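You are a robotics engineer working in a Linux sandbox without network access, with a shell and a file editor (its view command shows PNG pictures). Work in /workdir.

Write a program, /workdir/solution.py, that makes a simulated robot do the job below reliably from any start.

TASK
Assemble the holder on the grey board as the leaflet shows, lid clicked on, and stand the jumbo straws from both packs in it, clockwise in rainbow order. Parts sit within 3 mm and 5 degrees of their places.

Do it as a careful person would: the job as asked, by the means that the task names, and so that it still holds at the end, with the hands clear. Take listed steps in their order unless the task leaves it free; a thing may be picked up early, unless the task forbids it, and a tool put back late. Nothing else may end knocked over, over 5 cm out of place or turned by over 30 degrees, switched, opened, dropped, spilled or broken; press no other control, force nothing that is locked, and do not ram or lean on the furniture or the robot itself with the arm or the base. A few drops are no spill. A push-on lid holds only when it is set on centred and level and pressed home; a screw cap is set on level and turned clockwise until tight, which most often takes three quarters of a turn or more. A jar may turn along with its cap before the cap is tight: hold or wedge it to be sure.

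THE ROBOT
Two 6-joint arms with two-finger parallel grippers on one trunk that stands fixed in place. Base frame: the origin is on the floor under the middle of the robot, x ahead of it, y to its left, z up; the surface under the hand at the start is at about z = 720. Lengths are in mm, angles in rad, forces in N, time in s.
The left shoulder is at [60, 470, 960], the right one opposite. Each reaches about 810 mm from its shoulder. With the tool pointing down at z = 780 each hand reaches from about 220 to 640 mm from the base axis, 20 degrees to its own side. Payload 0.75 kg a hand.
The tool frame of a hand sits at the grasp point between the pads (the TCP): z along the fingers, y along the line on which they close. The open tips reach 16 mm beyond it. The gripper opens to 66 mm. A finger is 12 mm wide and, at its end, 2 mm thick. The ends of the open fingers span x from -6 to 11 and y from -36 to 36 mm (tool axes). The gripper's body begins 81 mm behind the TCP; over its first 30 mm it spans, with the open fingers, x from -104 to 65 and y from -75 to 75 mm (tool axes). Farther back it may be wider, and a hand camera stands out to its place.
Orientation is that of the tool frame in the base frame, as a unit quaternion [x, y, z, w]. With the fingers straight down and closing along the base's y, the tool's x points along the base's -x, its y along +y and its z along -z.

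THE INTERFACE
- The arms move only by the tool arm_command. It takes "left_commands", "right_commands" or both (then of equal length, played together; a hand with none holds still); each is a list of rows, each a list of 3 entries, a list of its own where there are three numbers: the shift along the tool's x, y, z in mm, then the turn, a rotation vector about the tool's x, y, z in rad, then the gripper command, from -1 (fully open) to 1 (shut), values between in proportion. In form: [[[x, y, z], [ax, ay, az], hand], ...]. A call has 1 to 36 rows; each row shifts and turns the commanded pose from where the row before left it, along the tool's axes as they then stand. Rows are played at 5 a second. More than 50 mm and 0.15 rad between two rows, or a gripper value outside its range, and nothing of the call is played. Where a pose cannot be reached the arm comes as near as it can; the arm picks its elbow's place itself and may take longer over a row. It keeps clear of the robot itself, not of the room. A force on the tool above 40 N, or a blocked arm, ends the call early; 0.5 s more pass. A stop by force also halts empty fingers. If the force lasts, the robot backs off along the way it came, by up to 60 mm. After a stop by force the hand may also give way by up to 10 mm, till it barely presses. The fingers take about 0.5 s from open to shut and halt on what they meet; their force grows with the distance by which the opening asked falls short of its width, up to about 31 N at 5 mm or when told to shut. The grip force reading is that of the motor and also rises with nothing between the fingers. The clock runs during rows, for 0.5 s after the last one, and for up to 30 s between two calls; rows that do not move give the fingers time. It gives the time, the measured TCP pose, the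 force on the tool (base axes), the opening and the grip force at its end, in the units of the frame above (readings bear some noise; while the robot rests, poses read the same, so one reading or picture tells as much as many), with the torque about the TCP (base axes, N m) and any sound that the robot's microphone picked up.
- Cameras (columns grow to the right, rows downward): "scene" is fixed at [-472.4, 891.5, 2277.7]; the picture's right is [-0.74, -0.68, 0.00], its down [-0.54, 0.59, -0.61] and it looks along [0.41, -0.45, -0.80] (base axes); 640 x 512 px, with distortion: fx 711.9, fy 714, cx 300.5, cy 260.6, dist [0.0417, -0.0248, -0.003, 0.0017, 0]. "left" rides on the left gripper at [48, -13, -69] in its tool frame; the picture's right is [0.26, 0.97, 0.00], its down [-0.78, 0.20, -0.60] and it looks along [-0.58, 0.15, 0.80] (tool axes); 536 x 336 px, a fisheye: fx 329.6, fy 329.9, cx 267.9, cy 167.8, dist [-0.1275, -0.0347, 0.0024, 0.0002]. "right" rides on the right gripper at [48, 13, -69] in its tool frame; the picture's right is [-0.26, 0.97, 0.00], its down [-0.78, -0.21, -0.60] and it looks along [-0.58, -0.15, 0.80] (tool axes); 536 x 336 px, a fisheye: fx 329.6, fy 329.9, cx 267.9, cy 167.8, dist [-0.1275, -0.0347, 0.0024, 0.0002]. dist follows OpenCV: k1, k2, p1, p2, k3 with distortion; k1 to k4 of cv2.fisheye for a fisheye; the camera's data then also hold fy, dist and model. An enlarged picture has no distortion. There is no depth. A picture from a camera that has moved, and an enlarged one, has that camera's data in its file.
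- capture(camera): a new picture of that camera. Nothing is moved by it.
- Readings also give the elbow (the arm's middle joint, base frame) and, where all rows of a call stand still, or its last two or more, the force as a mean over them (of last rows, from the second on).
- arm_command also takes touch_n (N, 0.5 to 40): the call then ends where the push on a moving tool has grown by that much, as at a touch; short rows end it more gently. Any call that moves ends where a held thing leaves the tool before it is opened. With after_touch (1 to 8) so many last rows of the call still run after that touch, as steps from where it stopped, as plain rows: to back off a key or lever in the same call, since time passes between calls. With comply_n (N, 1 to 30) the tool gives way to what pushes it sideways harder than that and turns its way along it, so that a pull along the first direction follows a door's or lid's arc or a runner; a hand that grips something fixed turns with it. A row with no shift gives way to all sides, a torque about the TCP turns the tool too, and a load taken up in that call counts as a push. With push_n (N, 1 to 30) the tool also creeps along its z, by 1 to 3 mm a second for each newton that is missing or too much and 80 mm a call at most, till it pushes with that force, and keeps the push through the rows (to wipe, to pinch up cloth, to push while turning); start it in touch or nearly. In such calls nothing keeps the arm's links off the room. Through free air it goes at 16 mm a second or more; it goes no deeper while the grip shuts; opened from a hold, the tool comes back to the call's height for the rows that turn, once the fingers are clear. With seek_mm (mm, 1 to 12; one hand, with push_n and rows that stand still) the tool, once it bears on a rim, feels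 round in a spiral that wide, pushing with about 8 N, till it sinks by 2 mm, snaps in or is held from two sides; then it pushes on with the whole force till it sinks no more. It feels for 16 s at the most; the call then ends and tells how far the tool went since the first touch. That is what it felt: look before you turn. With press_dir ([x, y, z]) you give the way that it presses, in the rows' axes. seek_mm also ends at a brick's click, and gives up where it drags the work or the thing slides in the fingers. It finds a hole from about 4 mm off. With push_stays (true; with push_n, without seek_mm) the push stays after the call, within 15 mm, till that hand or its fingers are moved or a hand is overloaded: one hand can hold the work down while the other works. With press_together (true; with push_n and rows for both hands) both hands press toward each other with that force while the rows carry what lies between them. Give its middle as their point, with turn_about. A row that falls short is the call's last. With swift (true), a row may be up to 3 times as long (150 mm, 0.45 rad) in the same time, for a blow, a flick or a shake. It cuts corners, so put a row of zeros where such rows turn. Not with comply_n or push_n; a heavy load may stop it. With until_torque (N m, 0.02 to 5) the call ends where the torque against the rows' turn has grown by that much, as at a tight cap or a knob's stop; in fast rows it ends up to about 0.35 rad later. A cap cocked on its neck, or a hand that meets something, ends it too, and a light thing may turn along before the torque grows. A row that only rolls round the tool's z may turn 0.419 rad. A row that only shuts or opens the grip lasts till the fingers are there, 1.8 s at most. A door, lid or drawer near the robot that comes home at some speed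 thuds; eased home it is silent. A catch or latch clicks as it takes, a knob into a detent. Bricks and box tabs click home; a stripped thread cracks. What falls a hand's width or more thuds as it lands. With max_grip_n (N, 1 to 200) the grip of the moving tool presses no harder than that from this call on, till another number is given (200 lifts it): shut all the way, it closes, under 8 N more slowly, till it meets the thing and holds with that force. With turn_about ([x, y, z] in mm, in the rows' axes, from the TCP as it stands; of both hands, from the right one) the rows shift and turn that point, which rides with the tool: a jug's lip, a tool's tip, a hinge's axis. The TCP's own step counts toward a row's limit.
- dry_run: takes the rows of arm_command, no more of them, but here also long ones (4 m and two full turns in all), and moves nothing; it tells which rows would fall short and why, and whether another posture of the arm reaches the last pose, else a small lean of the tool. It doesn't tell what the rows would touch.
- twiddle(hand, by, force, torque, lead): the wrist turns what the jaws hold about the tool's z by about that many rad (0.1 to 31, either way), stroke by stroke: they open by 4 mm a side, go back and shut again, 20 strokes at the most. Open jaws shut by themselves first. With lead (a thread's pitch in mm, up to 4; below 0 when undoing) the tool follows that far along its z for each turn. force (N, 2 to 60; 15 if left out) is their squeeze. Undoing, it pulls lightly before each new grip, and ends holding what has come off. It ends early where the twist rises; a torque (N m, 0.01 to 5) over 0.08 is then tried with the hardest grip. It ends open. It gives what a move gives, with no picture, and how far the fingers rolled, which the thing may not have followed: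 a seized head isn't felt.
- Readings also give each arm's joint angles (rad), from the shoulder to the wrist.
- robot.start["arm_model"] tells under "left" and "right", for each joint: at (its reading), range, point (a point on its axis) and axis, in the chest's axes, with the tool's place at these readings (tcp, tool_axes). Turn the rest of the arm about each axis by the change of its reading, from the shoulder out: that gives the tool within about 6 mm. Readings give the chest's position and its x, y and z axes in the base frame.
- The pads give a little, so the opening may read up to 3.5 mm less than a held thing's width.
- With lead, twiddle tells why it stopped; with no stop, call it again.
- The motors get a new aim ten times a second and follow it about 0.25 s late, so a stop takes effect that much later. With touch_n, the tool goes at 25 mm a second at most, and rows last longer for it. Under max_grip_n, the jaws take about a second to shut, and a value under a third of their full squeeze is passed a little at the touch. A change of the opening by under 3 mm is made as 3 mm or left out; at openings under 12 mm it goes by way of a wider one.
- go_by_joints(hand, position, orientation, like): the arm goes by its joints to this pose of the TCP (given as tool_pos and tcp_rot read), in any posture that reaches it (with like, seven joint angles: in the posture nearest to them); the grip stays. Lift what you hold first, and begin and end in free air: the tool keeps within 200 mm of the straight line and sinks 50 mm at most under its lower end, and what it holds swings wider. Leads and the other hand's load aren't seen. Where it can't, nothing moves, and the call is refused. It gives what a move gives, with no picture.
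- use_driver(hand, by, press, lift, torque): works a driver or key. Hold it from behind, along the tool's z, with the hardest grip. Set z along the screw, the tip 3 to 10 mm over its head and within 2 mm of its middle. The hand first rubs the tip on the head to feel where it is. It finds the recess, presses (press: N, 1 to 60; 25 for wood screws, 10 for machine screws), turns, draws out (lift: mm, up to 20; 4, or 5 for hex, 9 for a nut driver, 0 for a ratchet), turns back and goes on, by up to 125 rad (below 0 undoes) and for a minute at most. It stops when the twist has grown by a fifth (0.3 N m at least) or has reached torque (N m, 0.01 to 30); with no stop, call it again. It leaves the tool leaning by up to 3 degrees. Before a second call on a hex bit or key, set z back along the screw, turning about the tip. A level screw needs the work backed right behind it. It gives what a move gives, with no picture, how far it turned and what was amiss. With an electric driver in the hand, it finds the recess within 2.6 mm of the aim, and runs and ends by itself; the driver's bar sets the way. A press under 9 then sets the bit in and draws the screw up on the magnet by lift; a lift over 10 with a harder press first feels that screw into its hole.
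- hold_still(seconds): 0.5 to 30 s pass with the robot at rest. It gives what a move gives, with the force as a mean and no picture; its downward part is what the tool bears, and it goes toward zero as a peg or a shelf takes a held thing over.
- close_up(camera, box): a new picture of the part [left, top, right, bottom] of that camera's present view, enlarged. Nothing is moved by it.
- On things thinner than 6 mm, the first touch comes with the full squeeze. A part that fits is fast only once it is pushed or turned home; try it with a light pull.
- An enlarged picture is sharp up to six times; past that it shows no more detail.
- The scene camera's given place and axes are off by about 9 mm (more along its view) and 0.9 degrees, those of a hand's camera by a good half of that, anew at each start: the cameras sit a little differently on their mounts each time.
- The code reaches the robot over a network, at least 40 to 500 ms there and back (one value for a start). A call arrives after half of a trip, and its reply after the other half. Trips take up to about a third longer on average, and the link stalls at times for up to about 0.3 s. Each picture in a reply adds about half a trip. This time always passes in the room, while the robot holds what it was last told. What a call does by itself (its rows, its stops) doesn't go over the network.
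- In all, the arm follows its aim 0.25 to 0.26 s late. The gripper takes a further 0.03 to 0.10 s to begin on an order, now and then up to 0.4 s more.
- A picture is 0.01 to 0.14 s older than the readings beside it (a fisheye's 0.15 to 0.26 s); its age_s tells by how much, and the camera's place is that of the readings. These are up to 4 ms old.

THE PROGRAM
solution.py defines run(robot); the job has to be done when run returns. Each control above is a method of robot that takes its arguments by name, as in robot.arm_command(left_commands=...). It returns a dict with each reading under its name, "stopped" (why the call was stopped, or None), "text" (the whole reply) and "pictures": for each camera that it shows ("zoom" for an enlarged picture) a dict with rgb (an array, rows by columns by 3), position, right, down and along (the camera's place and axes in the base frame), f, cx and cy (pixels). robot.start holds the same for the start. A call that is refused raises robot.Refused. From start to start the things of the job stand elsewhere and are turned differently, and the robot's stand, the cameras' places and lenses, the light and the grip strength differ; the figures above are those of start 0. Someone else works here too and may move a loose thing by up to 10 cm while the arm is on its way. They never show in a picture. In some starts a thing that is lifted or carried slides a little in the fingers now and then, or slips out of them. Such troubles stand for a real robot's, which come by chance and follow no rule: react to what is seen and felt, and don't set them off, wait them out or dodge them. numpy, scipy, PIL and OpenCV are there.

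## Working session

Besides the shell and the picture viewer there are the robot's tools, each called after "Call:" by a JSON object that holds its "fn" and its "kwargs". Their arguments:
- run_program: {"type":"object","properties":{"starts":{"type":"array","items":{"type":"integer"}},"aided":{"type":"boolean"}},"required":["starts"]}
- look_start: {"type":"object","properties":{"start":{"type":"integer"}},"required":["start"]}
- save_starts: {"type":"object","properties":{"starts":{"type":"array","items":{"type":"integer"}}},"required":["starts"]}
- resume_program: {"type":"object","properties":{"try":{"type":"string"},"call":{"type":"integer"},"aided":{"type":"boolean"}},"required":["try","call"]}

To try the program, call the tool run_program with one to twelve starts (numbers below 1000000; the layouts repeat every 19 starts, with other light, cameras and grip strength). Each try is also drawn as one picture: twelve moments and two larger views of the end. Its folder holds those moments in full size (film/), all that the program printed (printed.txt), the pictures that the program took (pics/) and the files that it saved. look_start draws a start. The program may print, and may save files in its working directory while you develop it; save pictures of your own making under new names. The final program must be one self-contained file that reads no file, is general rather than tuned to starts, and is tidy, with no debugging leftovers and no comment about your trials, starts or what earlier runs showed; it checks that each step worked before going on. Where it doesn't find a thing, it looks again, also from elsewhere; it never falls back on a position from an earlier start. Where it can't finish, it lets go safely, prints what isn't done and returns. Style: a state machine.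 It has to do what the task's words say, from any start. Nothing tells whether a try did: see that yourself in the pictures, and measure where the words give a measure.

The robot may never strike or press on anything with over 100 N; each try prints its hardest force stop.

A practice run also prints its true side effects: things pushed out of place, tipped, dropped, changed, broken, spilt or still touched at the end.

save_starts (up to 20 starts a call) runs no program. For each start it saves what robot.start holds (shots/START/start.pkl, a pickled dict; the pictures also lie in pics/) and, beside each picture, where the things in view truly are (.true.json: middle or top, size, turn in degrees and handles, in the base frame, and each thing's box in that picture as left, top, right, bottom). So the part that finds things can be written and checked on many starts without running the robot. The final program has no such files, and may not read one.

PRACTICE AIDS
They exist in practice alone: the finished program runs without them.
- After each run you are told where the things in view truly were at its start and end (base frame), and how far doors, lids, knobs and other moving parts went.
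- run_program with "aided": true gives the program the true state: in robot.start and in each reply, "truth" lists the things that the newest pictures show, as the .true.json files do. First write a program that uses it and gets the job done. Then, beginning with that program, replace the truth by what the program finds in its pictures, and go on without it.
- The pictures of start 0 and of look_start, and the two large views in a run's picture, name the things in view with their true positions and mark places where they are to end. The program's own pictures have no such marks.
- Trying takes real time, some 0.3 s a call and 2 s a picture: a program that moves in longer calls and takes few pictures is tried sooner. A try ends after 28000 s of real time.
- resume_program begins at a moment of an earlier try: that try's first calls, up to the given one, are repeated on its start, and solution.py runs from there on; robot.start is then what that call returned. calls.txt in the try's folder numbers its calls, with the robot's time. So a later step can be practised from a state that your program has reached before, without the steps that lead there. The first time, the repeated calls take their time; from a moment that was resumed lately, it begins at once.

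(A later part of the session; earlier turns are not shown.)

```bash
cd /workdir; cat src/c_vision.py src/d_things.py
```

```text
# ------------------------------------------------------------------ vision
# A model gives, for an eye in the thing's own frame, a list of edges (points, tangents,
# channel). The channel's value is higher on the left of the tangent, as the eye sees it.

# Hue in degrees, and how far off it a pixel may be.
HUES = {"red": (1, 17), "orange": (23, 17), "yellow": (52, 22), "green": (143, 28),
        "blue": (216, 28), "purple": (265, 30), "holder": (105, 75), "amber": (40, 35)}


class View:
    """A hand camera's enlarged picture and the pose it was taken from."""

    def __init__(self, arm, picture, other):
        self.arm, self.f, self.centre = arm, picture["f"], np.array([picture["cx"], picture["cy"]])
        self.q = solve_joints(arm.shoulder, camera_pose(picture) @ invert(arm.mount))
        self.cam = arm.tool(self.q) @ arm.eye()
        rgb = cv2.GaussianBlur(picture["rgb"].astype(np.float32), (0, 0), 1.0)
        self.rgb = rgb / (cv2.GaussianBlur(rgb.mean(2), (0, 0), 10)[..., None] + 15)
        self.free, self.channels = self.past_hands(other), {}

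    def past_hands(self, other):
        """The pixels that the camera's own fingers and the other arm leave free."""
        height, width = self.rgb.shape[:2]
        u, v = np.meshgrid(np.linspace(0, width, 90), np.linspace(0, height, 90))
        rays = unit(np.dstack([(np.dstack([u, v]) - self.centre) / self.f, np.ones_like(u)]))
        middles, radii = other.balls(other.q, loaded=False)
        middles = apply(invert(self.cam), middles)
        beside = (middles ** 2).sum(1) - np.maximum(rays @ middles.T, 0) ** 2
        blocked = self.arm.behind_fingers(rays) | (beside < (radii + 4) ** 2).any(-1)
        free = cv2.resize((~blocked).astype(np.float32), (width, height)) > 0.9
        return np.pad(free[3:-3, 3:-3], 3).astype(np.float32)

    def channel(self, name):
        """Brightness, or how much there is of any or of one colour; a minus turns it over."""
        if name.startswith("-"):
            return -self.channel(name[1:])
        if name not in self.channels:
            if name == "light":
                self.channels[name] = self.rgb.mean(2)
            elif name == "colour":
                self.channels[name] = np.ptp(self.rgb, axis=2)
            else:
                r, g, b = self.rgb.transpose(2, 0, 1)
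                hue, width = np.radians(HUES[name])
                chroma = (r - (g + b) / 2 + 0.866j * (g - b)) * np.exp(-1j * hue)
                off = np.maximum(np.abs(chroma.imag) - 0.4 * np.tan(width) * chroma.real, 0)
                self.channels[name] = np.clip(
                    chroma.real - off / (0.6 * np.tan(width)), 0, None).astype(np.float32)
        return self.channels[name]

    def pixels(self, X):
        """Pixels of points given in the camera's frame."""
        return X[..., :2] * (self.f / np.maximum(X[..., 2:], 1.0)) + self.centre

    def values(self, image, pixels):
        return cv2.remap(image, pixels.astype(np.float32).reshape(len(pixels), -1, 2), None,
                         cv2.INTER_LINEAR).reshape(pixels.shape[:-1])


def hidden(points, eye, cylinders):
    """Which points the cylinders (pose, radius, length along z) hide from the eye."""
    out = np.zeros(len(points), bool)
    for T, radius, length in cylinders:
        p = apply(invert(T), points)
        d = apply(invert(T), eye) - p
        ends = np.sort((np.array([0.0, length]) - p[:, 2:]) / np.where(d[:, 2:] == 0, 1e-9, d[:, 2:]))
        first, last = np.maximum(ends[:, 0], 0), np.minimum(ends[:, 1], 1)
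        s = np.clip(-(p * d)[:, :2].sum(1) / ((d[:, :2] ** 2).sum(1) + 1e-9), first, last)
        out |= (first < last) & (np.linalg.norm((p + s[:, None] * d)[:, :2], axis=1) < radius)
    return out


def circle(radius, z, count, centres=((0, 0),)):
    """Points, outward normals and tangents of circles about the z axis or other centres."""
    out = level(np.arange(count) * 2 * np.pi / count)
    points = np.concatenate([out * radius + [x, y, z] for x, y in centres])
    out = np.tile(out, (len(centres), 1))
    return points, out, np.cross(UP, out)


def ring(radius, count, turn=0.0):
    return radius * level(turn + np.arange(count) * 2 * np.pi / count)[:, :2]


def stroke(a, b, count, channel):
    s = (np.arange(count)[:, None] + 0.5) / count
    return (1 - s) * a + s * b, np.tile(unit(np.subtract(b, a)), (count, 1)), channel


def loop(points, channel):
    """A closed edge through points that run anticlockwise round where the channel is high."""
    return points, unit(np.roll(points, -1, 0) - np.roll(points, 1, 0)), channel


def placed(model, T, eye):
    """The edges of a model that stands at T in the frame of the eye."""
    return [(apply(T, p), t @ T[:3, :3].T, channel) for p, t, channel in model(apply(invert(T), eye))]


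def rim(eye, radius, z, top, count, channel):
    """The arc of a cylinder's top or bottom end that belongs to its silhouette."""
    points, out, along = circle(radius, z, count)
    sight = unit(eye - points)
    keep = (sight * out).sum(1) * (1 if (eye[2] > z) == top else -1) < 0.05
    return points[keep], along[keep] * np.sign(eye[2] - z), channel


def flanks(eye, radius, low, high, count, channel):
    """The two straight sides of a cylinder's silhouette."""
    span = np.hypot(eye[0], eye[1])
    if span < 1.2 * radius:
        return []
    right, left = radius * level(heading_of(eye) + np.array([1, -1]) * np.arccos(radius / span))
    return [stroke(right + low * UP, right + high * UP, count, channel),
            stroke(left + high * UP, left + low * UP, count, channel)]


def without(edges, eye, cylinders):
    seen = [~hidden(points, eye, cylinders) for points, _, _ in edges]
    return [(p[keep], t[keep], channel) for (p, t, channel), keep in zip(edges, seen)]


def sweep(view, model, starts, reach, step, gap):
    """Slide a model level from each of some poses. Gives the best pose and its score (0 to 1)."""
    steps = np.arange(-(reach // step), reach // step + 1) * step
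    shifts = np.stack(grid(steps, steps, [0.0]), -1)
    shifts = shifts[np.linalg.norm(shifts, axis=1) <= reach + step / 2]
    blur = 0.4 * step * view.f / np.linalg.norm(starts[0][:3, 3] - view.cam[:3, 3])
    images, best = {}, (starts[0], 0.0)
    for T in starts:
        eye, total, seen, count = apply(invert(T), view.cam[:3, 3]), 0.0, 0.0, 0
        for points, tangents, channel in model(eye):
            if channel not in images:
                images[channel] = cv2.GaussianBlur(view.channel(channel), (0, 0), blur)
            points, tangents = points[::3], tangents[::3]
            if len(points):
                out = gap * unit(np.cross(tangents, eye - points))
                inner, outer = (view.pixels(apply(invert(view.cam) @ T, points + s * out)
                                            + (shifts @ view.cam[:3, :3])[:, None]) for s in (-1, 1))
                free = view.values(view.free, inner) * view.values(view.free, outer)
                drop = view.values(images[channel], inner) - view.values(images[channel], outer)
                total += (free * np.tanh(drop / 0.2)).sum(1)
                seen, count = seen + free.sum(1), count + len(points)
        score = 2 * total / (seen + count)
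        if score.max() > best[1]:
            best = shifted(T, shifts[score.argmax()]), score.max()
    return best


def match_edges(view, model, T, cylinders, reach):
    """Look for each visible edge point within reach mm of where the pose T puts it.

    Gives, for each edge, the offsets found in pixels and their slopes by the pose's twist,
    and the number of points that should have been seen."""
    M, found, expected = invert(view.cam) @ T, [], 0
    for points, tangents, channel in model(invert(M)[:3, 3]):
        X = apply(M, points)
        keep = (X[:, 2] > 20) & ~hidden(apply(T, points), view.cam[:3, 3], cylinders)
        if keep.any():
            keep &= view.values(view.free, view.pixels(X)) > 0.99
        if not keep.any():
            continue
        points, X, expected = points[keep], X[keep], expected + keep.sum()
        normal = unit(np.cross(X, tangents[keep] @ M[:3, :3].T)[:, :2])
        half = np.ceil(max(reach * view.f / X[:, 2].mean(), 2.0))
        s = np.arange(-half - 1.5, half + 2, 0.5)
        profile = view.values(view.channel(channel), view.pixels(X)[:, None] + normal[:, None] * s[:, None])
        drop, s = profile[:, :-4] - profile[:, 4:], s[2:-2]
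        peak = (drop[:, 1:-1] >= drop[:, :-2]) & (drop[:, 1:-1] > drop[:, 2:]) & (drop[:, 1:-1] > 0.035)
        k = 1 + (peak * drop[:, 1:-1] * np.exp(-(s[1:-1] / half) ** 2)).argmax(1)
        a, b, c = (drop[np.arange(len(k)), k + i] for i in (-1, 0, 1))
        offset = s[k] + 0.25 * (c - a) / np.maximum(2 * b - a - c, 1e-6)
        slope = np.c_[normal, -(normal * X[:, :2]).sum(1) / X[:, 2]] * view.f / X[:, 2:] @ M[:3, :3]
        good = peak.any(1)
        found.append((offset[good], np.c_[np.cross(points, slope), slope][good], half))
    return found, expected


class Fit:
    """A model's pose fitted to its edges in some views, starting from a guess.

    spread: how far the guess may be off, as a twist in the thing's frame. share: the part of
    the visible edge points that were found. weight: the pictures' information on the twist."""

    def __init__(self, views, model, guess, spread, cylinders=(), reach=4.0):
        self.T, prior = guess, np.diag(np.asarray(spread, float) ** -2)
        for scale in (1, 1, 0.7, 0.5, 0.3, 0.2, 0.1, 0.05):
            matches = [match_edges(v, model, self.T, cylinders, reach * scale) for v in views]
            edges = [edge for found, _ in matches for edge in found]
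            self.expected, self.count = sum(n for _, n in matches), 0
            self.weight = np.zeros((6, 6))
            if edges:
                self.improve(edges, prior, untwist(invert(guess) @ self.T))
        self.share = self.count / max(self.expected, 1)

    def improve(self, edges, prior, gone):
        """One robust step. Each edge may also seem a little wider or narrower than it is."""
        sizes = [len(offset) for offset, _, _ in edges]
        offset = np.concatenate([edge[0] for edge in edges])
        J = np.c_[np.concatenate([edge[1] for edge in edges]), np.repeat(np.eye(len(edges)), sizes, 0)]
        scale, x = np.repeat([edge[2] for edge in edges], sizes), np.zeros(J.shape[1])
        for shrink in (1.0, 0.6, 0.4, 0.3, 0.3):
            w = 1 / (1 + ((offset - J @ x) / (shrink * scale)) ** 2) ** 2 / (0.3 * scale) ** 2
            H, g = J.T @ (w[:, None] * J), J.T @ (w * offset)
            H[6:, 6:] += np.eye(len(edges)) / 0.6 ** 2
            self.weight = H[:6, :6] - H[:6, 6:] @ np.linalg.solve(H[6:, 6:], H[6:, :6])
            H[:6, :6] += prior
            g[:6] -= prior @ gone
            x = np.linalg.solve(H, g)
        self.T = self.T @ twist(x[:6])
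        self.count = int((np.abs(offset - J @ x) < 1.2).sum())


def fuse(views, fits, model, guess, spread, cylinders=()):
    """One Fit to all the views, started from where the fits to the single views agree."""
    weight = sum(fit.weight for fit in fits) + np.diag(np.asarray(spread, float) ** -2)
    pull = sum(fit.weight @ untwist(invert(guess) @ fit.T) for fit in fits)
    return Fit(views, model, guess @ twist(np.linalg.solve(weight, pull)), spread, cylinders, 2.5)


# -------------------------------------------------------------- the things

TABLE, BOARD = 720.0, 726.0
RAINBOW = ("red", "orange", "yellow", "green", "blue", "purple")
STRAW_LENGTH, STRAW_RADIUS = 210.0, 6.0
STRAW_TOP = BOARD + 11 + STRAW_LENGTH    # when it stands on the insert in the cup


class Solid:
    """A box or, with a radius, a tube or cylinder about z, given by its middle and half sizes."""

    def __init__(self, T, half, radius=None):
        self.inverse, self.half, self.radius = invert(T), np.array(half, float), radius

    def distance(self, points):
        p = apply(self.inverse, points)
        if self.radius is not None:
            p = np.stack([np.hypot(p[..., 0], p[..., 1]) - self.radius, p[..., 2]], -1)
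        out = np.abs(p) - self.half
        return np.linalg.norm(np.maximum(out, 0), axis=-1) + np.minimum(out.max(-1), 0)


def block(T, low, high):
    return Solid(T @ pose(p=np.add(low, high) / 2), np.subtract(high, low) / 2)


def drum(T, radius, low, high, bore=None):
    bore = -radius if bore is None else bore
    return Solid(T @ upright(0, 0, (low + high) / 2), [(radius - bore) / 2, (high - low) / 2],
                 (radius + bore) / 2)


class Thing:
    """Something that is known by its edges. T is its pose as last seen, or None.

    height: where its origin rests. marks: points that a picture of it should hold, taken from
    one of the distances and slopes. period: the turn after which a round thing's edges repeat."""

    T, period, turns, stride, least_share = None, None, (0.0,), 3.0, 0.6
    distances, slopes = (190, 250, 320), (45, 60, 75, 88)

    def at_rest(self, T):
        return upright(T[0, 3], T[1, 3], self.height, heading_of(T[:3, 0]))

    def edges(self, eye):
        return self.outline(eye)

    def starts(self, guess, reach):
        """The poses from which a search slides it about."""
        return guess @ pose(spin(2, [turn for turn in self.turns if reach > 30 or abs(turn) < 0.15]))

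    def spot(self, view, guess, reach, spread, cylinders=()):
        """Its Fit if the view shows it within reach mm of the guess, else None."""
        T, score = sweep(view, self.outline, self.starts(guess, reach), reach, self.stride, max(self.stride, 2.5))
        if score < 0.3:
            return None
        T = Fit([view], self.outline, T, spread, cylinders, 2 * self.stride).T
        if self.period:
            turns = np.arange(-self.period / 2, self.period / 2, 0.035)
            T = sweep(view, self.edges, T @ pose(spin(2, turns)), 1.0, 1.0, 1.2)[0]
        fit = Fit([view], self.edges, T, spread, cylinders, 2.5)
        return fit if fit.share > self.least_share and fit.count > 30 else None


class Cup(Thing):
    """The origin is in the middle of the rim."""

    name, height, depth, stride, least_share = "cup", BOARD + 105, 102.0, 4.0, 0.75
    marks = circle(52.0, 0.0, 8)[0]

    def outline(self, eye):
        return [loop(circle(48.5, -1.0, 90)[0], "holder"), loop(circle(46.5, -1.0, 90)[0], "-light")]

    def edges(self, eye):
        return [loop(circle(49.85, -1.0, 90)[0], "holder"), loop(circle(46.85, -1.0, 90)[0], "-light")]

    def solids(self):
        return [drum(self.T, 50, -105, 0, bore=47)]


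class Insert(Thing):
    """The origin is in the top of the disc."""

    name, foot, period = "insert", 8.0, np.pi
    height = BOARD + foot
    marks = circle(45.0, 0.0, 8)[0]
    dots = np.concatenate([ring(16.0, 10), ring(26.4, 16), ring(36.0, 22)])
    stem = ((upright(0, 0, 0), 5.0, 62.0), (upright(0, 0, 60), 9.5, 21.0))
    bulk = (*stem, (upright(0, 0, -foot), 44.0, foot))
    balls = np.r_[np.c_[ring(35, 12), np.tile([-4, 7.5], (12, 1))], [[0, 0, 30, 4]]]
    handle, width, squeeze = 72.0, 16.0, 20

    def outline(self, eye):
        return without([loop(circle(43.2, 0.0, 90)[0], "light")], eye, self.stem)

    def edges(self, eye):
        points, _, along = circle(1.7, 0.0, 6, self.dots)
        return self.outline(eye) + without([(points, along, "-light")], eye, self.stem)

    def solids(self):
        return [drum(self.T, 43, -self.foot, 0), drum(self.T, 8, 0, 80)]


class Lid(Thing):
    """The origin is in the top face, under the flower."""

    name, foot, period = "lid", 21.0, np.pi / 6
    height = BOARD + foot
    marks = circle(56.0, -5.0, 8)[0]
    holes = ring(36.1, 12)
    flower = ((upright(0, 0, 0), 15.5, 18.0),)
    bulk = ((upright(0, 0, -foot), 55.0, foot),)
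    balls = np.c_[ring(43, 16), np.tile([-10.5, 10.5], (16, 1))]
    handle, width, squeeze = 13.5, 26.0, 200

    def __init__(self):
        self.on_cup, self.straws = False, {}    # the colour that stands in each hole

    def hole(self, k):
        return apply(self.T, [*self.holes[k], 0])

    def standing(self):
        """The straws that stand in it, as cylinders wide enough to allow for their lean."""
        return [(pose(p=self.hole(k)), 8.0, STRAW_TOP - self.height) for k in self.straws]

    def outline(self, eye):
        sides = [rim(eye, 53.5, -2.1, True, 90, "holder"), rim(eye, 53.5, -self.foot, False, 90, "holder")]
        return without(sides, eye, self.flower) + [loop(circle(13.0, 16.0, 36)[0], "light"),
                                                   loop(circle(5.8, 17.6, 36)[0], "yellow")]

    def edges(self, eye):
        bores, out, along = circle(6.71, -1.2, 18, self.holes)
        sight = unit(eye - bores)
        clear = (sight * out).sum(1) < 0.8 * sight[:, 2]
        petals = np.stack([ring(12.05, 12), ring(14.27, 12, np.pi / 12)], 1).reshape(24, 2)
        corners = np.c_[petals, np.full(24, 16.2)]
        sides = np.roll(corners, -1, 0) - corners
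        away = (np.cross(sides, UP) * (eye - corners)).sum(1) < 0
        flat = [(bores[clear], along[clear], "-holder"), rim(eye, 53.3, -2.13, True, 90, "holder")]
        return without(flat, eye, self.flower) + [((corners + sides / 2)[away], unit(sides)[away], "-holder")]

    def solids(self):
        return [drum(self.T, 54, BOARD - self.height, 0), drum(self.T, 15, 0, 19)] + [
            drum(T, radius, 0, length) for T, radius, length in self.standing()]


class Leaflet(Thing):
    """The origin is in the middle of the foot; x points away from the reader."""

    name, height, stride = "leaflet", TABLE, 4.0
    turns = np.radians(np.arange(-12, 13, 3))
    distances, slopes = (430, 500, 570), (25, 35, 45, 55)
    # The printed face, with x to the reader's right and y up the sheet.
    face = pose(spin(2, -np.pi / 2) @ spin(0, np.pi / 3), [0, 0, 7.3])
    marks = apply(face, [[-175, 240, 0], [-175, 185, 0], [-50, 215, 0], [70, 240, 0], [160, 45, 0], [95, 20, 0]])
    # Its largest figures: middle, half sizes and squareness.
    figures = ((-151, 214.2, 21.8, 30.6, 2.8), (-50.3, 214.2, 21.7, 30.5, 2.8),
               (50.3, 214.2, 18, 30.7, 3), (125.4, 43.2, 34.5, 34.5, 2))

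    def outline(self, eye):
        out = ring(1.0, 48)
        shapes = [[u, v] + out * [a, b] / np.linalg.norm(out, power, axis=1)[:, None]
                  for u, v, a, b, power in self.figures]
        return [loop(apply(self.face, np.c_[shape, np.zeros(48)]), "-light") for shape in shapes]

    def solids(self):
        """The sheet with its stand, and the room behind it where other things stand."""
        return [block(self.T @ self.face, (-210, -9, -200), (210, 297, 0)),
                block(self.T, (150, -900, 0), (900, 900, 320)),
                block(self.T, (100, 210, 0), (900, 900, 200))]


def straw_model(colour, first=0.0, last=STRAW_LENGTH):
    """The silhouette of part of a straw. The origin is at its top, z runs to its tip."""
    def edges(eye):
        ends = [rim(eye, STRAW_RADIUS, z, z > 0, 24, colour) for z in (first, last) if z in (0, STRAW_LENGTH)]
        return ends + flanks(eye, STRAW_RADIUS, first, last, int((last - first) / 3), colour)
    return edges


class Straw(Thing):
    """The origin is at the end that is gripped; z runs to the tip."""

    stride = 1.5
    marks = np.outer([60, 110, 160, 190, 205, 212], UP)
    balls = np.c_[np.outer(np.linspace(5, 205, 17), UP), np.full(17, STRAW_RADIUS)]
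    bulk = ((pose(), STRAW_RADIUS + 2, STRAW_LENGTH),)
    handle, width, squeeze = 16.0, 12.0, 10

    def __init__(self, colour, pack):
        self.name, self.colour, self.pack = f"{colour} straw of the {pack.name}", colour, pack
        self.outline = straw_model(colour, 40)

    def starts(self, guess, reach):
        """In the fingers it can swing about the point where they pinch it."""
        pinch = upright(0, 0, self.handle)
        return guess @ pinch @ pose(spin(1, np.radians(np.arange(-15, 15.1, 1.0)))) @ invert(pinch)

    def solids(self):
        return [drum(self.T, STRAW_RADIUS, 0, STRAW_LENGTH)]


class Pack(Thing):
    """The origin is in the middle of the straws' free ends; x runs into the sleeve."""

    height, mouth, middle = TABLE + 17, 115.0, np.array([126.0, 0, 0])
    turns = np.radians(np.arange(-40, 41, 4))
    distances, slopes = (290, 340), (55, 70, 85)
    marks = np.array([[-5, 80, 0], [-5, -80, 0], [175, 90, 14], [175, -90, 14]], float)
    stripe = np.array([[163, -88, 14], [173, -88, 14], [173, 88, 14], [163, 88, 14]], float)

    def __init__(self, name):
        self.name, self.slots, self.home = name, dict.fromkeys(range(6), "colour"), None

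    @staticmethod
    def slot(k):
        """The pose of the straw in slot k: x up, z into the sleeve."""
        return pose(spin(2, np.pi) @ spin(1, -np.pi / 2), [0, (k - 2.5) * 28, 0])

    def outline(self, eye):
        sides = zip(self.stripe, np.roll(self.stripe, -1, 0), (6, 40, 6, 40))
        return [stroke(a, b, count, "amber") for a, b, count in sides] + [
            edge for k, colour in self.slots.items()
            for edge in placed(straw_model(colour, 0, 75), self.slot(k), eye)]

    def near_home(self, T, shift, degrees):
        """Whether the pose T is within this shift and turn of where it was found."""
        turn = wrap(heading_of(T[:3, 0]) - heading_of(self.home[:3, 0]))
        away = apply(T, self.middle) - apply(self.home, self.middle)
        return np.hypot(*away[:2]) <= shift and abs(turn) <= np.radians(degrees)

    def places(self):
        """Places near its home to which it may be slid, the nearest to its present one first.

        None of them reaches over the board or farther from the robot, where other things lie."""
        turn, x, y = grid(np.radians(np.arange(-21, 22, 3)), np.arange(-40, 1, 10), np.arange(-10, 41, 10))
        middle = apply(self.home, self.middle)
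        places = upright(middle[0] + x, middle[1] + y * np.sign(self.home[1, 0]), self.height,
                         heading_of(self.home[:3, 0]) + turn) @ pose(p=-self.middle)
        corners = np.stack(grid([0, 216], [-88, 88], [0]), -1)
        moved = apply(places, corners)
        fits = (np.hypot(x, y) < 41) & (moved[..., 0].max(1) < apply(self.home, corners)[:, 0].max() + 8)
        effort = np.linalg.norm(moved - apply(self.T, corners), axis=-1).mean(1)
        return places[fits][np.argsort(effort[fits])]

    def name_colours(self, view, T):
        """Tell which colour lies in which slot."""
        points = np.array([apply(T @ self.slot(k), np.outer(np.arange(8, 100, 4), UP)) for k in range(6)])
        pixels = view.pixels(apply(invert(view.cam), points))
        amounts = np.array([np.median(view.values(view.channel(c), pixels), axis=1) for c in RAINBOW])
        slots = linear_sum_assignment(amounts / (amounts.max(0) + 1e-6), maximize=True)[1]
        if amounts[range(6), slots].min() < 0.1:
            raise Setback(f"the colours in the {self.name} are not clear")
        self.slots = dict(zip(slots.tolist(), RAINBOW))

    def solids(self):
        return [block(self.T, (0, -84, -17), (self.mouth, 84, 6)),
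                block(self.T, (self.mouth, -88, -17), (216, 88, 14))]
```

```bash
cd /workdir; cat src/e_plan.py; cat exp/wrap.py
```

```text
# ------------------------------------------------- keeping clear and looking

JOINT_COST = np.array([1.0, 1.0, 1.0, 0.5, 0.5, 0.4])


def joint_line(a, b, step=0.05):
    count = 1 + int(np.linalg.norm((b - a) * JOINT_COST) / step)
    return np.linspace(a, b, count + 1)[1:]


class Room:
    """The arms and all that they must keep clear of."""

    def __init__(self, arms, things):
        self.arms, self.things, self.chance = arms, things, np.random.default_rng(0)
        self.margin = 45.0    # less once the arms are calibrated
        self.robot = [block(pose(), (-400, -640, 0), (170, 640, 835)),
                      block(pose(), (-200, -130, 0), (90, 130, 2000))]
        self.robot += [drum(upright(*arm.shoulder), 75, -200, -30) for arm in arms]
        self.keep_above(990.0)

    def keep_above(self, height):
        """Take the table to be this high: things that are not found yet may stand on it."""
        self.table = block(pose(), (0, -2000, 0), (2000, 2000, height))

    def other(self, arm):
        return self.arms[1 - self.arms.index(arm)]

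    def solids(self, ignore=()):
        """What stands in the room, but for the things to ignore ("table" may be one of them)."""
        away = [*ignore, *(arm.held for arm in self.arms)]
        return self.robot + [self.table] * ("table" not in away) + [
            solid for thing in self.things if thing.T is not None and thing not in away
            for solid in thing.solids()]

    def gap(self, points, ignore=()):
        return np.min([solid.distance(points) for solid in self.solids(ignore)], axis=0)

    @staticmethod
    def gap_to(arm, points, loaded=True):
        middles, radii = arm.balls(arm.q, loaded=loaded)
        return (cdist(points.reshape(-1, 3), middles) - radii).min(1).reshape(points.shape[:-1])

    def clearance(self, arm, q, ignore=(), **shape):
        """The arm's least distance from anything at joint readings q; -inf where q is NaN."""
        valid = np.isfinite(q).all(-1)
        clearance = np.full(valid.shape, -np.inf)
        if valid.any():
            middles, radii = arm.balls(q[valid], **shape)
            gap = self.gap(middles, ignore)
            if self.other(arm) not in ignore:
                gap = np.minimum(gap, self.gap_to(self.other(arm), middles) - 20)
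            clearance[valid] = (gap - radii).min(-1)
        return clearance

    def route(self, arm, goal):
        """Joint readings at which a short free way to the goal bends, and the goal."""
        ends = np.array([arm.q, goal])
        room_at_ends = self.clearance(arm, ends)

        def free(a, b):
            q = joint_line(a, b, 0.03)
            near = room_at_ends - 3 + 60 * cdist(q * JOINT_COST, ends * JOINT_COST)
            return (self.clearance(arm, q) > np.minimum(near.min(1), self.margin)).all()

        if free(arm.q, goal):
            return [goal]
        raised = [arm.joints_for(shifted(T, rise * UP - back * T[:3, 2]))
                  for T in arm.tool(ends) for rise, back in ((60, 0), (130, 0), (0, 80), (100, 100))]
        for scatter in (0.25, 0.4, 0.6):
            between = arm.q + self.chance.random((250, 1)) * (goal - arm.q)
            nodes = np.r_[raised, arm.joints_for(arm.tool(
                between + scatter * self.chance.normal(size=between.shape)))]
            nodes = np.r_[ends, nodes[self.clearance(arm, nodes) > self.margin][:60]]
            lengths, passed = cdist(nodes * JOINT_COST, nodes * JOINT_COST) + 0.2, {}
            for _ in range(150):
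                before, way = dijkstra(lengths, indices=1, return_predecessors=True)[1], [0]
                while before[way[-1]] >= 0:
                    way.append(before[way[-1]])
                if len(way) == 1:
                    break
                for i, j in zip(way, way[1:]):
                    if not passed.setdefault((i, j), (i, j) in passed or free(nodes[i], nodes[j])):
                        lengths[i, j] = lengths[j, i] = 0
                        break
                else:
                    return nodes[way[1:]]
        raise Setback(f"the {arm.side} arm finds no free way")

    def go(self, arm, goal):
        if not np.isfinite(goal).all():
            raise Setback(f"a pose is out of the {arm.side} arm's reach")
        for q in self.route(arm, goal):
            arm.follow(joint_line(arm.q, q))

    def park(self, arm):
        self.go(arm, arm.joints_for(pose(tool_axes(0.0, 0.0), [330, 400 * arm.sign, 1080])))

    def watch(self, arm, points, distances, slopes, ignore=(), avoid=(), prefer=None):
        """Bring the hand's camera to where it sees the points best.

        slopes: degrees by which it may look down. avoid: camera poses whose direction it should
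        not repeat. prefer: a further cost of the joint readings and camera poses."""
        heading, slope, roll, distance = grid(np.arange(24) * np.pi / 12, np.radians(slopes),
                                              np.arange(12) * np.pi / 6, distances)
        axes = spin(2, heading) @ spin(1, np.pi / 2 + slope) @ spin(2, roll)
        cams = pose(axes, (points.min(0) + points.max(0)) / 2 - distance[:, None] * axes[..., 2])
        q = arm.joints_for(cams @ invert(arm.eye()))
        keep = arm.clear_of_limits(q) & (self.clearance(arm, q) > self.margin + 8)
        if not keep.any():
            raise Setback(f"the {arm.side} arm finds no place to look from")
        q, cams = q[keep], cams[keep]
        X = apply(invert(cams), points)
        seen = (np.abs(X[..., :2]) < 0.48 * X[..., 2:]).all(-1) & ~arm.behind_fingers(X)
        eyes, which = np.unique(cams[:, :3, 3].round(), axis=0, return_inverse=True)
        steps = np.r_[8:100:7, 110:260:25][:, None]
        sights = points[:, None] + steps * unit(eyes[:, None] - points)[:, :, None]
        gap = np.minimum(self.gap(sights, (*ignore, "table")), self.gap_to(self.other(arm), sights, False))
        seen &= (gap.min(-1) > 0)[which]
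        cost = 8 * (1 - seen.mean(1)) + 0.5 * np.linalg.norm((q - arm.q) * JOINT_COST, axis=1)
        for cam in avoid:
            cost += 8 * np.clip((cams[:, :3, 2] @ cam[:3, 2] - 0.55) / 0.45, 0, 1)
        self.go(arm, q[np.argmin(cost + (prefer(q, cams) if prefer else 0))])


# ------------------------------------------------------------- calibration

class Calibration:
    """The arms' reading errors and the places of resting things, fitted to all sightings."""

    def __init__(self, arms):
        self.arms, self.sightings = arms, []

    def add(self, thing, view, fit):
        """Take in a sighting; its doubt is that of the picture and of the play in the arm."""
        seen = invert(view.cam) @ fit.T
        play = np.array([untwist(invert(seen) @ twist(x) @ seen)
                         for x in np.diag([0.002] * 3 + [0.4] * 3)])
        doubt = np.linalg.inv(fit.weight / 4 + 1e-4 * np.eye(6)) + play.T @ play
        self.sightings.append([view.arm, thing, view.q, seen, np.linalg.cholesky(np.linalg.inv(doubt)).T])
        if thing.T is None:
            thing.T = thing.at_rest(fit.T)
        if self.solve()[-1] > 3:
            # The thing has been moved: the earlier sightings belong to its earlier place.
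            earlier = copy.copy(thing)
            for sighting in self.sightings[:-1]:
                sighting[1] = earlier if sighting[1] is thing else sighting[1]
            thing.T = thing.at_rest(fit.T)
            self.solve()

    def solve(self):
        """Update arms and things. Gives each sighting's misfit, in standard deviations."""
        things = list(dict.fromkeys(sighting[1] for sighting in self.sightings))
        side = np.array([self.arms.index(sighting[0]) for sighting in self.sightings])
        which = np.array([things.index(sighting[1]) for sighting in self.sightings])
        q, seen, whiten = (np.array([sighting[k] for sighting in self.sightings]) for k in (2, 3, 4))
        heights, count = np.array([thing.height for thing in things]), 2 * len(ERROR_SPREAD)

        def unpack(x):
            px, py, yaw = x[count:].reshape(-1, 3).T
            return x[:count].reshape(2, -1) * ERROR_SPREAD, upright(px, py, heights, yaw)

        def misfits(x):
            errors, places = unpack(x)
            cams = np.zeros_like(seen)
            for k, arm in enumerate(self.arms):
                cams[side == k] = arm.tool(q[side == k], errors[k]) @ arm.eye(errors[k])
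            return (whiten @ untwist(invert(cams @ seen) @ places[which])[..., None])[..., 0]

        def residuals(x):
            misfit = misfits(x)
            softened = misfit / (1 + (misfit ** 2).mean(1, keepdims=True) / 4) ** 0.25
            return np.r_[softened.ravel(), x[:count], 1e-2 * (x[count:] - start[count:])]

        start = np.r_[np.ravel([arm.errors / ERROR_SPREAD for arm in self.arms]),
                      np.ravel([[*thing.T[:2, 3], heading_of(thing.T[:3, 0])] for thing in things])]
        x = least_squares(residuals, start, x_scale="jac", max_nfev=25).x
        errors, places = unpack(x)
        for arm, error in zip(self.arms, errors):
            arm.errors = error
        for thing, T in zip(things, places):
            thing.T = T
        return np.sqrt((misfits(x) ** 2).mean(1))


# ======== development only ========
import pickle, time, os, traceback, functools
np.set_printoptions(precision=1, suppress=True, linewidth=200)
DEV = dict(n=0, last=None, t0=time.time(), calls=0, log=open('log.txt', 'w'), job=None, ims={})
def say(*a):
    print(f"[{DEV['calls']}]", *a, file=DEV['log'], flush=True)
def pstr(T):
    return f"{T[:3,3]} r{np.degrees(log_rot(T[:3,:3]))}"
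_vinit = View.__init__
def vinit(self, arm, picture, other):
    _vinit(self, arm, picture, other); DEV['n'] += 1; self.n = DEV['n']; self.picture = picture
    self.im = np.clip(picture['rgb'][..., ::-1] * 1.3, 0, 255).astype('u1').copy()
    cs, _ = cv2.findContours((self.free > .5).astype('u1'), cv2.RETR_LIST, cv2.CHAIN_APPROX_NONE); cv2.drawContours(self.im, cs, -1, (0, 128, 255), 1)
    cv2.imwrite(f'o{self.n:03d}.jpg', self.im)
    self.meta = dict(side=arm.side, q=self.q, errors=arm.errors.copy(), opening=arm.opening, oq=other.q.copy(), oerr=other.errors.copy(), oopen=other.opening, f=self.f, centre=self.centre, call=DEV['calls'], cam=self.cam.copy())
    DEV['ims'][self.n] = self.meta
View.__init__ = vinit
def overlay(view, model, T, cyl=(), colour=(255, 0, 255), text=''):
    M = invert(view.cam) @ T
    for P, t, c in model(invert(M)[:3, 3]):
        if len(P):
            P = P[~hidden(apply(T, P), view.cam[:3, 3], cyl)]
            for u in view.pixels(apply(M, P)):
                if np.abs(u).max() < 5000: cv2.circle(view.im, tuple(int(round(x * 16)) for x in u), 12, colour, -1, cv2.LINE_AA, 4)
    view.row = getattr(view, 'row', 0) + 16
    cv2.putText(view.im, f'{view.n} {text}', (4, view.row), 0, .5, (0, 255, 255), 1)
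    cv2.imwrite(f'o{view.n:03d}.jpg', view.im)
_finit = Fit.__init__
def finit(self, views, model, guess, spread, cylinders=(), reach=4.0):
    _finit(self, views, model, guess, spread, cylinders, reach); DEV['last'] = self; self.args = views, model, guess, cylinders
    caller = traceback.extract_stack(limit=2)[0].name
    if caller != 'spot':
        say(f'  fit/{caller} v{[v.n for v in views]} share {self.share:.2f} n {self.count} off {untwist(invert(guess) @ self.T) * [57.3,57.3,57.3,1,1,1]}')
        if len(views) == 1: overlay(views[0], model, self.T, cylinders, (255, 255, 0), f'{caller} {self.share:.2f}')
Fit.__init__ = finit
_spot = Thing.spot
def spot(self, view, guess, reach, spread, cylinders=()):
    DEV['last'] = None; f = _spot(self, view, guess, reach, spread, cylinders); l = DEV['last']
    view.meta.setdefault('spots', []).append((self.name, guess, reach, spread, cylinders))
    if l is None: say(f'  v{view.n} {view.arm.side} {self.name}: no sweep hit'); overlay(view, self.outline, guess, cylinders, (0, 0, 255), self.name + ' none')
    else:
        say(f"  v{view.n} {view.arm.side} {self.name}: {'ok' if f else 'BAD'} share {l.share:.2f} n {l.count} at {l.T[:3,3]} off {untwist(invert(guess) @ l.T) * [57.3,57.3,57.3,1,1,1]}")
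        overlay(view, self.edges, l.T, cylinders, (255, 0, 255) if f else (0, 0, 255), f'{self.name} {l.share:.2f}')
    return f
Thing.spot = spot
_solve = Calibration.solve
def solve(self):
    m = _solve(self); DEV['misfit'] = m
    if m[-1] > 2: say('  misfit', m)
    return m
Calibration.solve = solve
_sinit = Setback.__init__
def sinit(self, *a):
    _sinit(self, *a); say('  SETBACK', *a)
Setback.__init__ = sinit
_settle = Arm.settle
def settle(self, target, point=(0, 0, 0), *a, **k):
    n = DEV['calls']; m0 = target - apply(self.tool(), point); r = _settle(self, target, point, *a, **k)
    say(f"  settle {r} in {DEV['calls'] - n}: {m0} -> {target - apply(self.tool(), point)}"); return r
Arm.settle = settle
STATE_SKIP = {'run', 'look', 'search', 'sight', 'locate', 'practise'}
def wrap_state(name, fn):
    @functools.wraps(fn)
    def inner(self):
        say(f"== {name} {self.part.name if self.part else ''} t={time.time() - DEV['t0']:.0f}")
        r = fn(self)
        if name == 'calibrate':
            say('misfits', DEV['misfit']); [say(a.side, a.errors / ERROR_SPREAD) for a in self.arms]
            [say(t.name, pstr(t.T), getattr(t, 'slots', '')) for t in self.room.things]
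        return r
    return inner
_init = Job.__init__
_first = list(vars(Job)).index('survey')
for _n, _f in list(vars(Job).items())[_first:]:
    if hasattr(_f, '__code__') and _f.__code__.co_argcount == 1 and _n not in STATE_SKIP:
        setattr(Job, _n, wrap_state(_n, _f))
class Spy:
    def __init__(s, r): s.r, s.start, s.Refused = r, r.start, r.Refused
    def __reduce__(s): return (str, ('robot',))
    def __getattr__(s, name):
        f = getattr(s.r, name)
        def call(**k):
            r = f(**k); DEV['calls'] += 1
            if r.get('stopped'): say('  STOP', name, r['stopped'])
            for l in r['text'].split('\n'):
                if 'sound' in l or 'heard' in l or 'short' in l: say('  TEXT', l[:200])
            return r
        return call
def run(robot):
    try:
        job = DEV['job'] = Job(Spy(robot)); job.run()
    except Exception:
        say(traceback.format_exc()); print(traceback.format_exc()[-700:])
    pickle.dump(DEV['ims'], open('views.pkl', 'wb'))
    print('calls', DEV['calls'], 'pictures', DEV['n'], 'time', round(time.time() - DEV['t0']))
```

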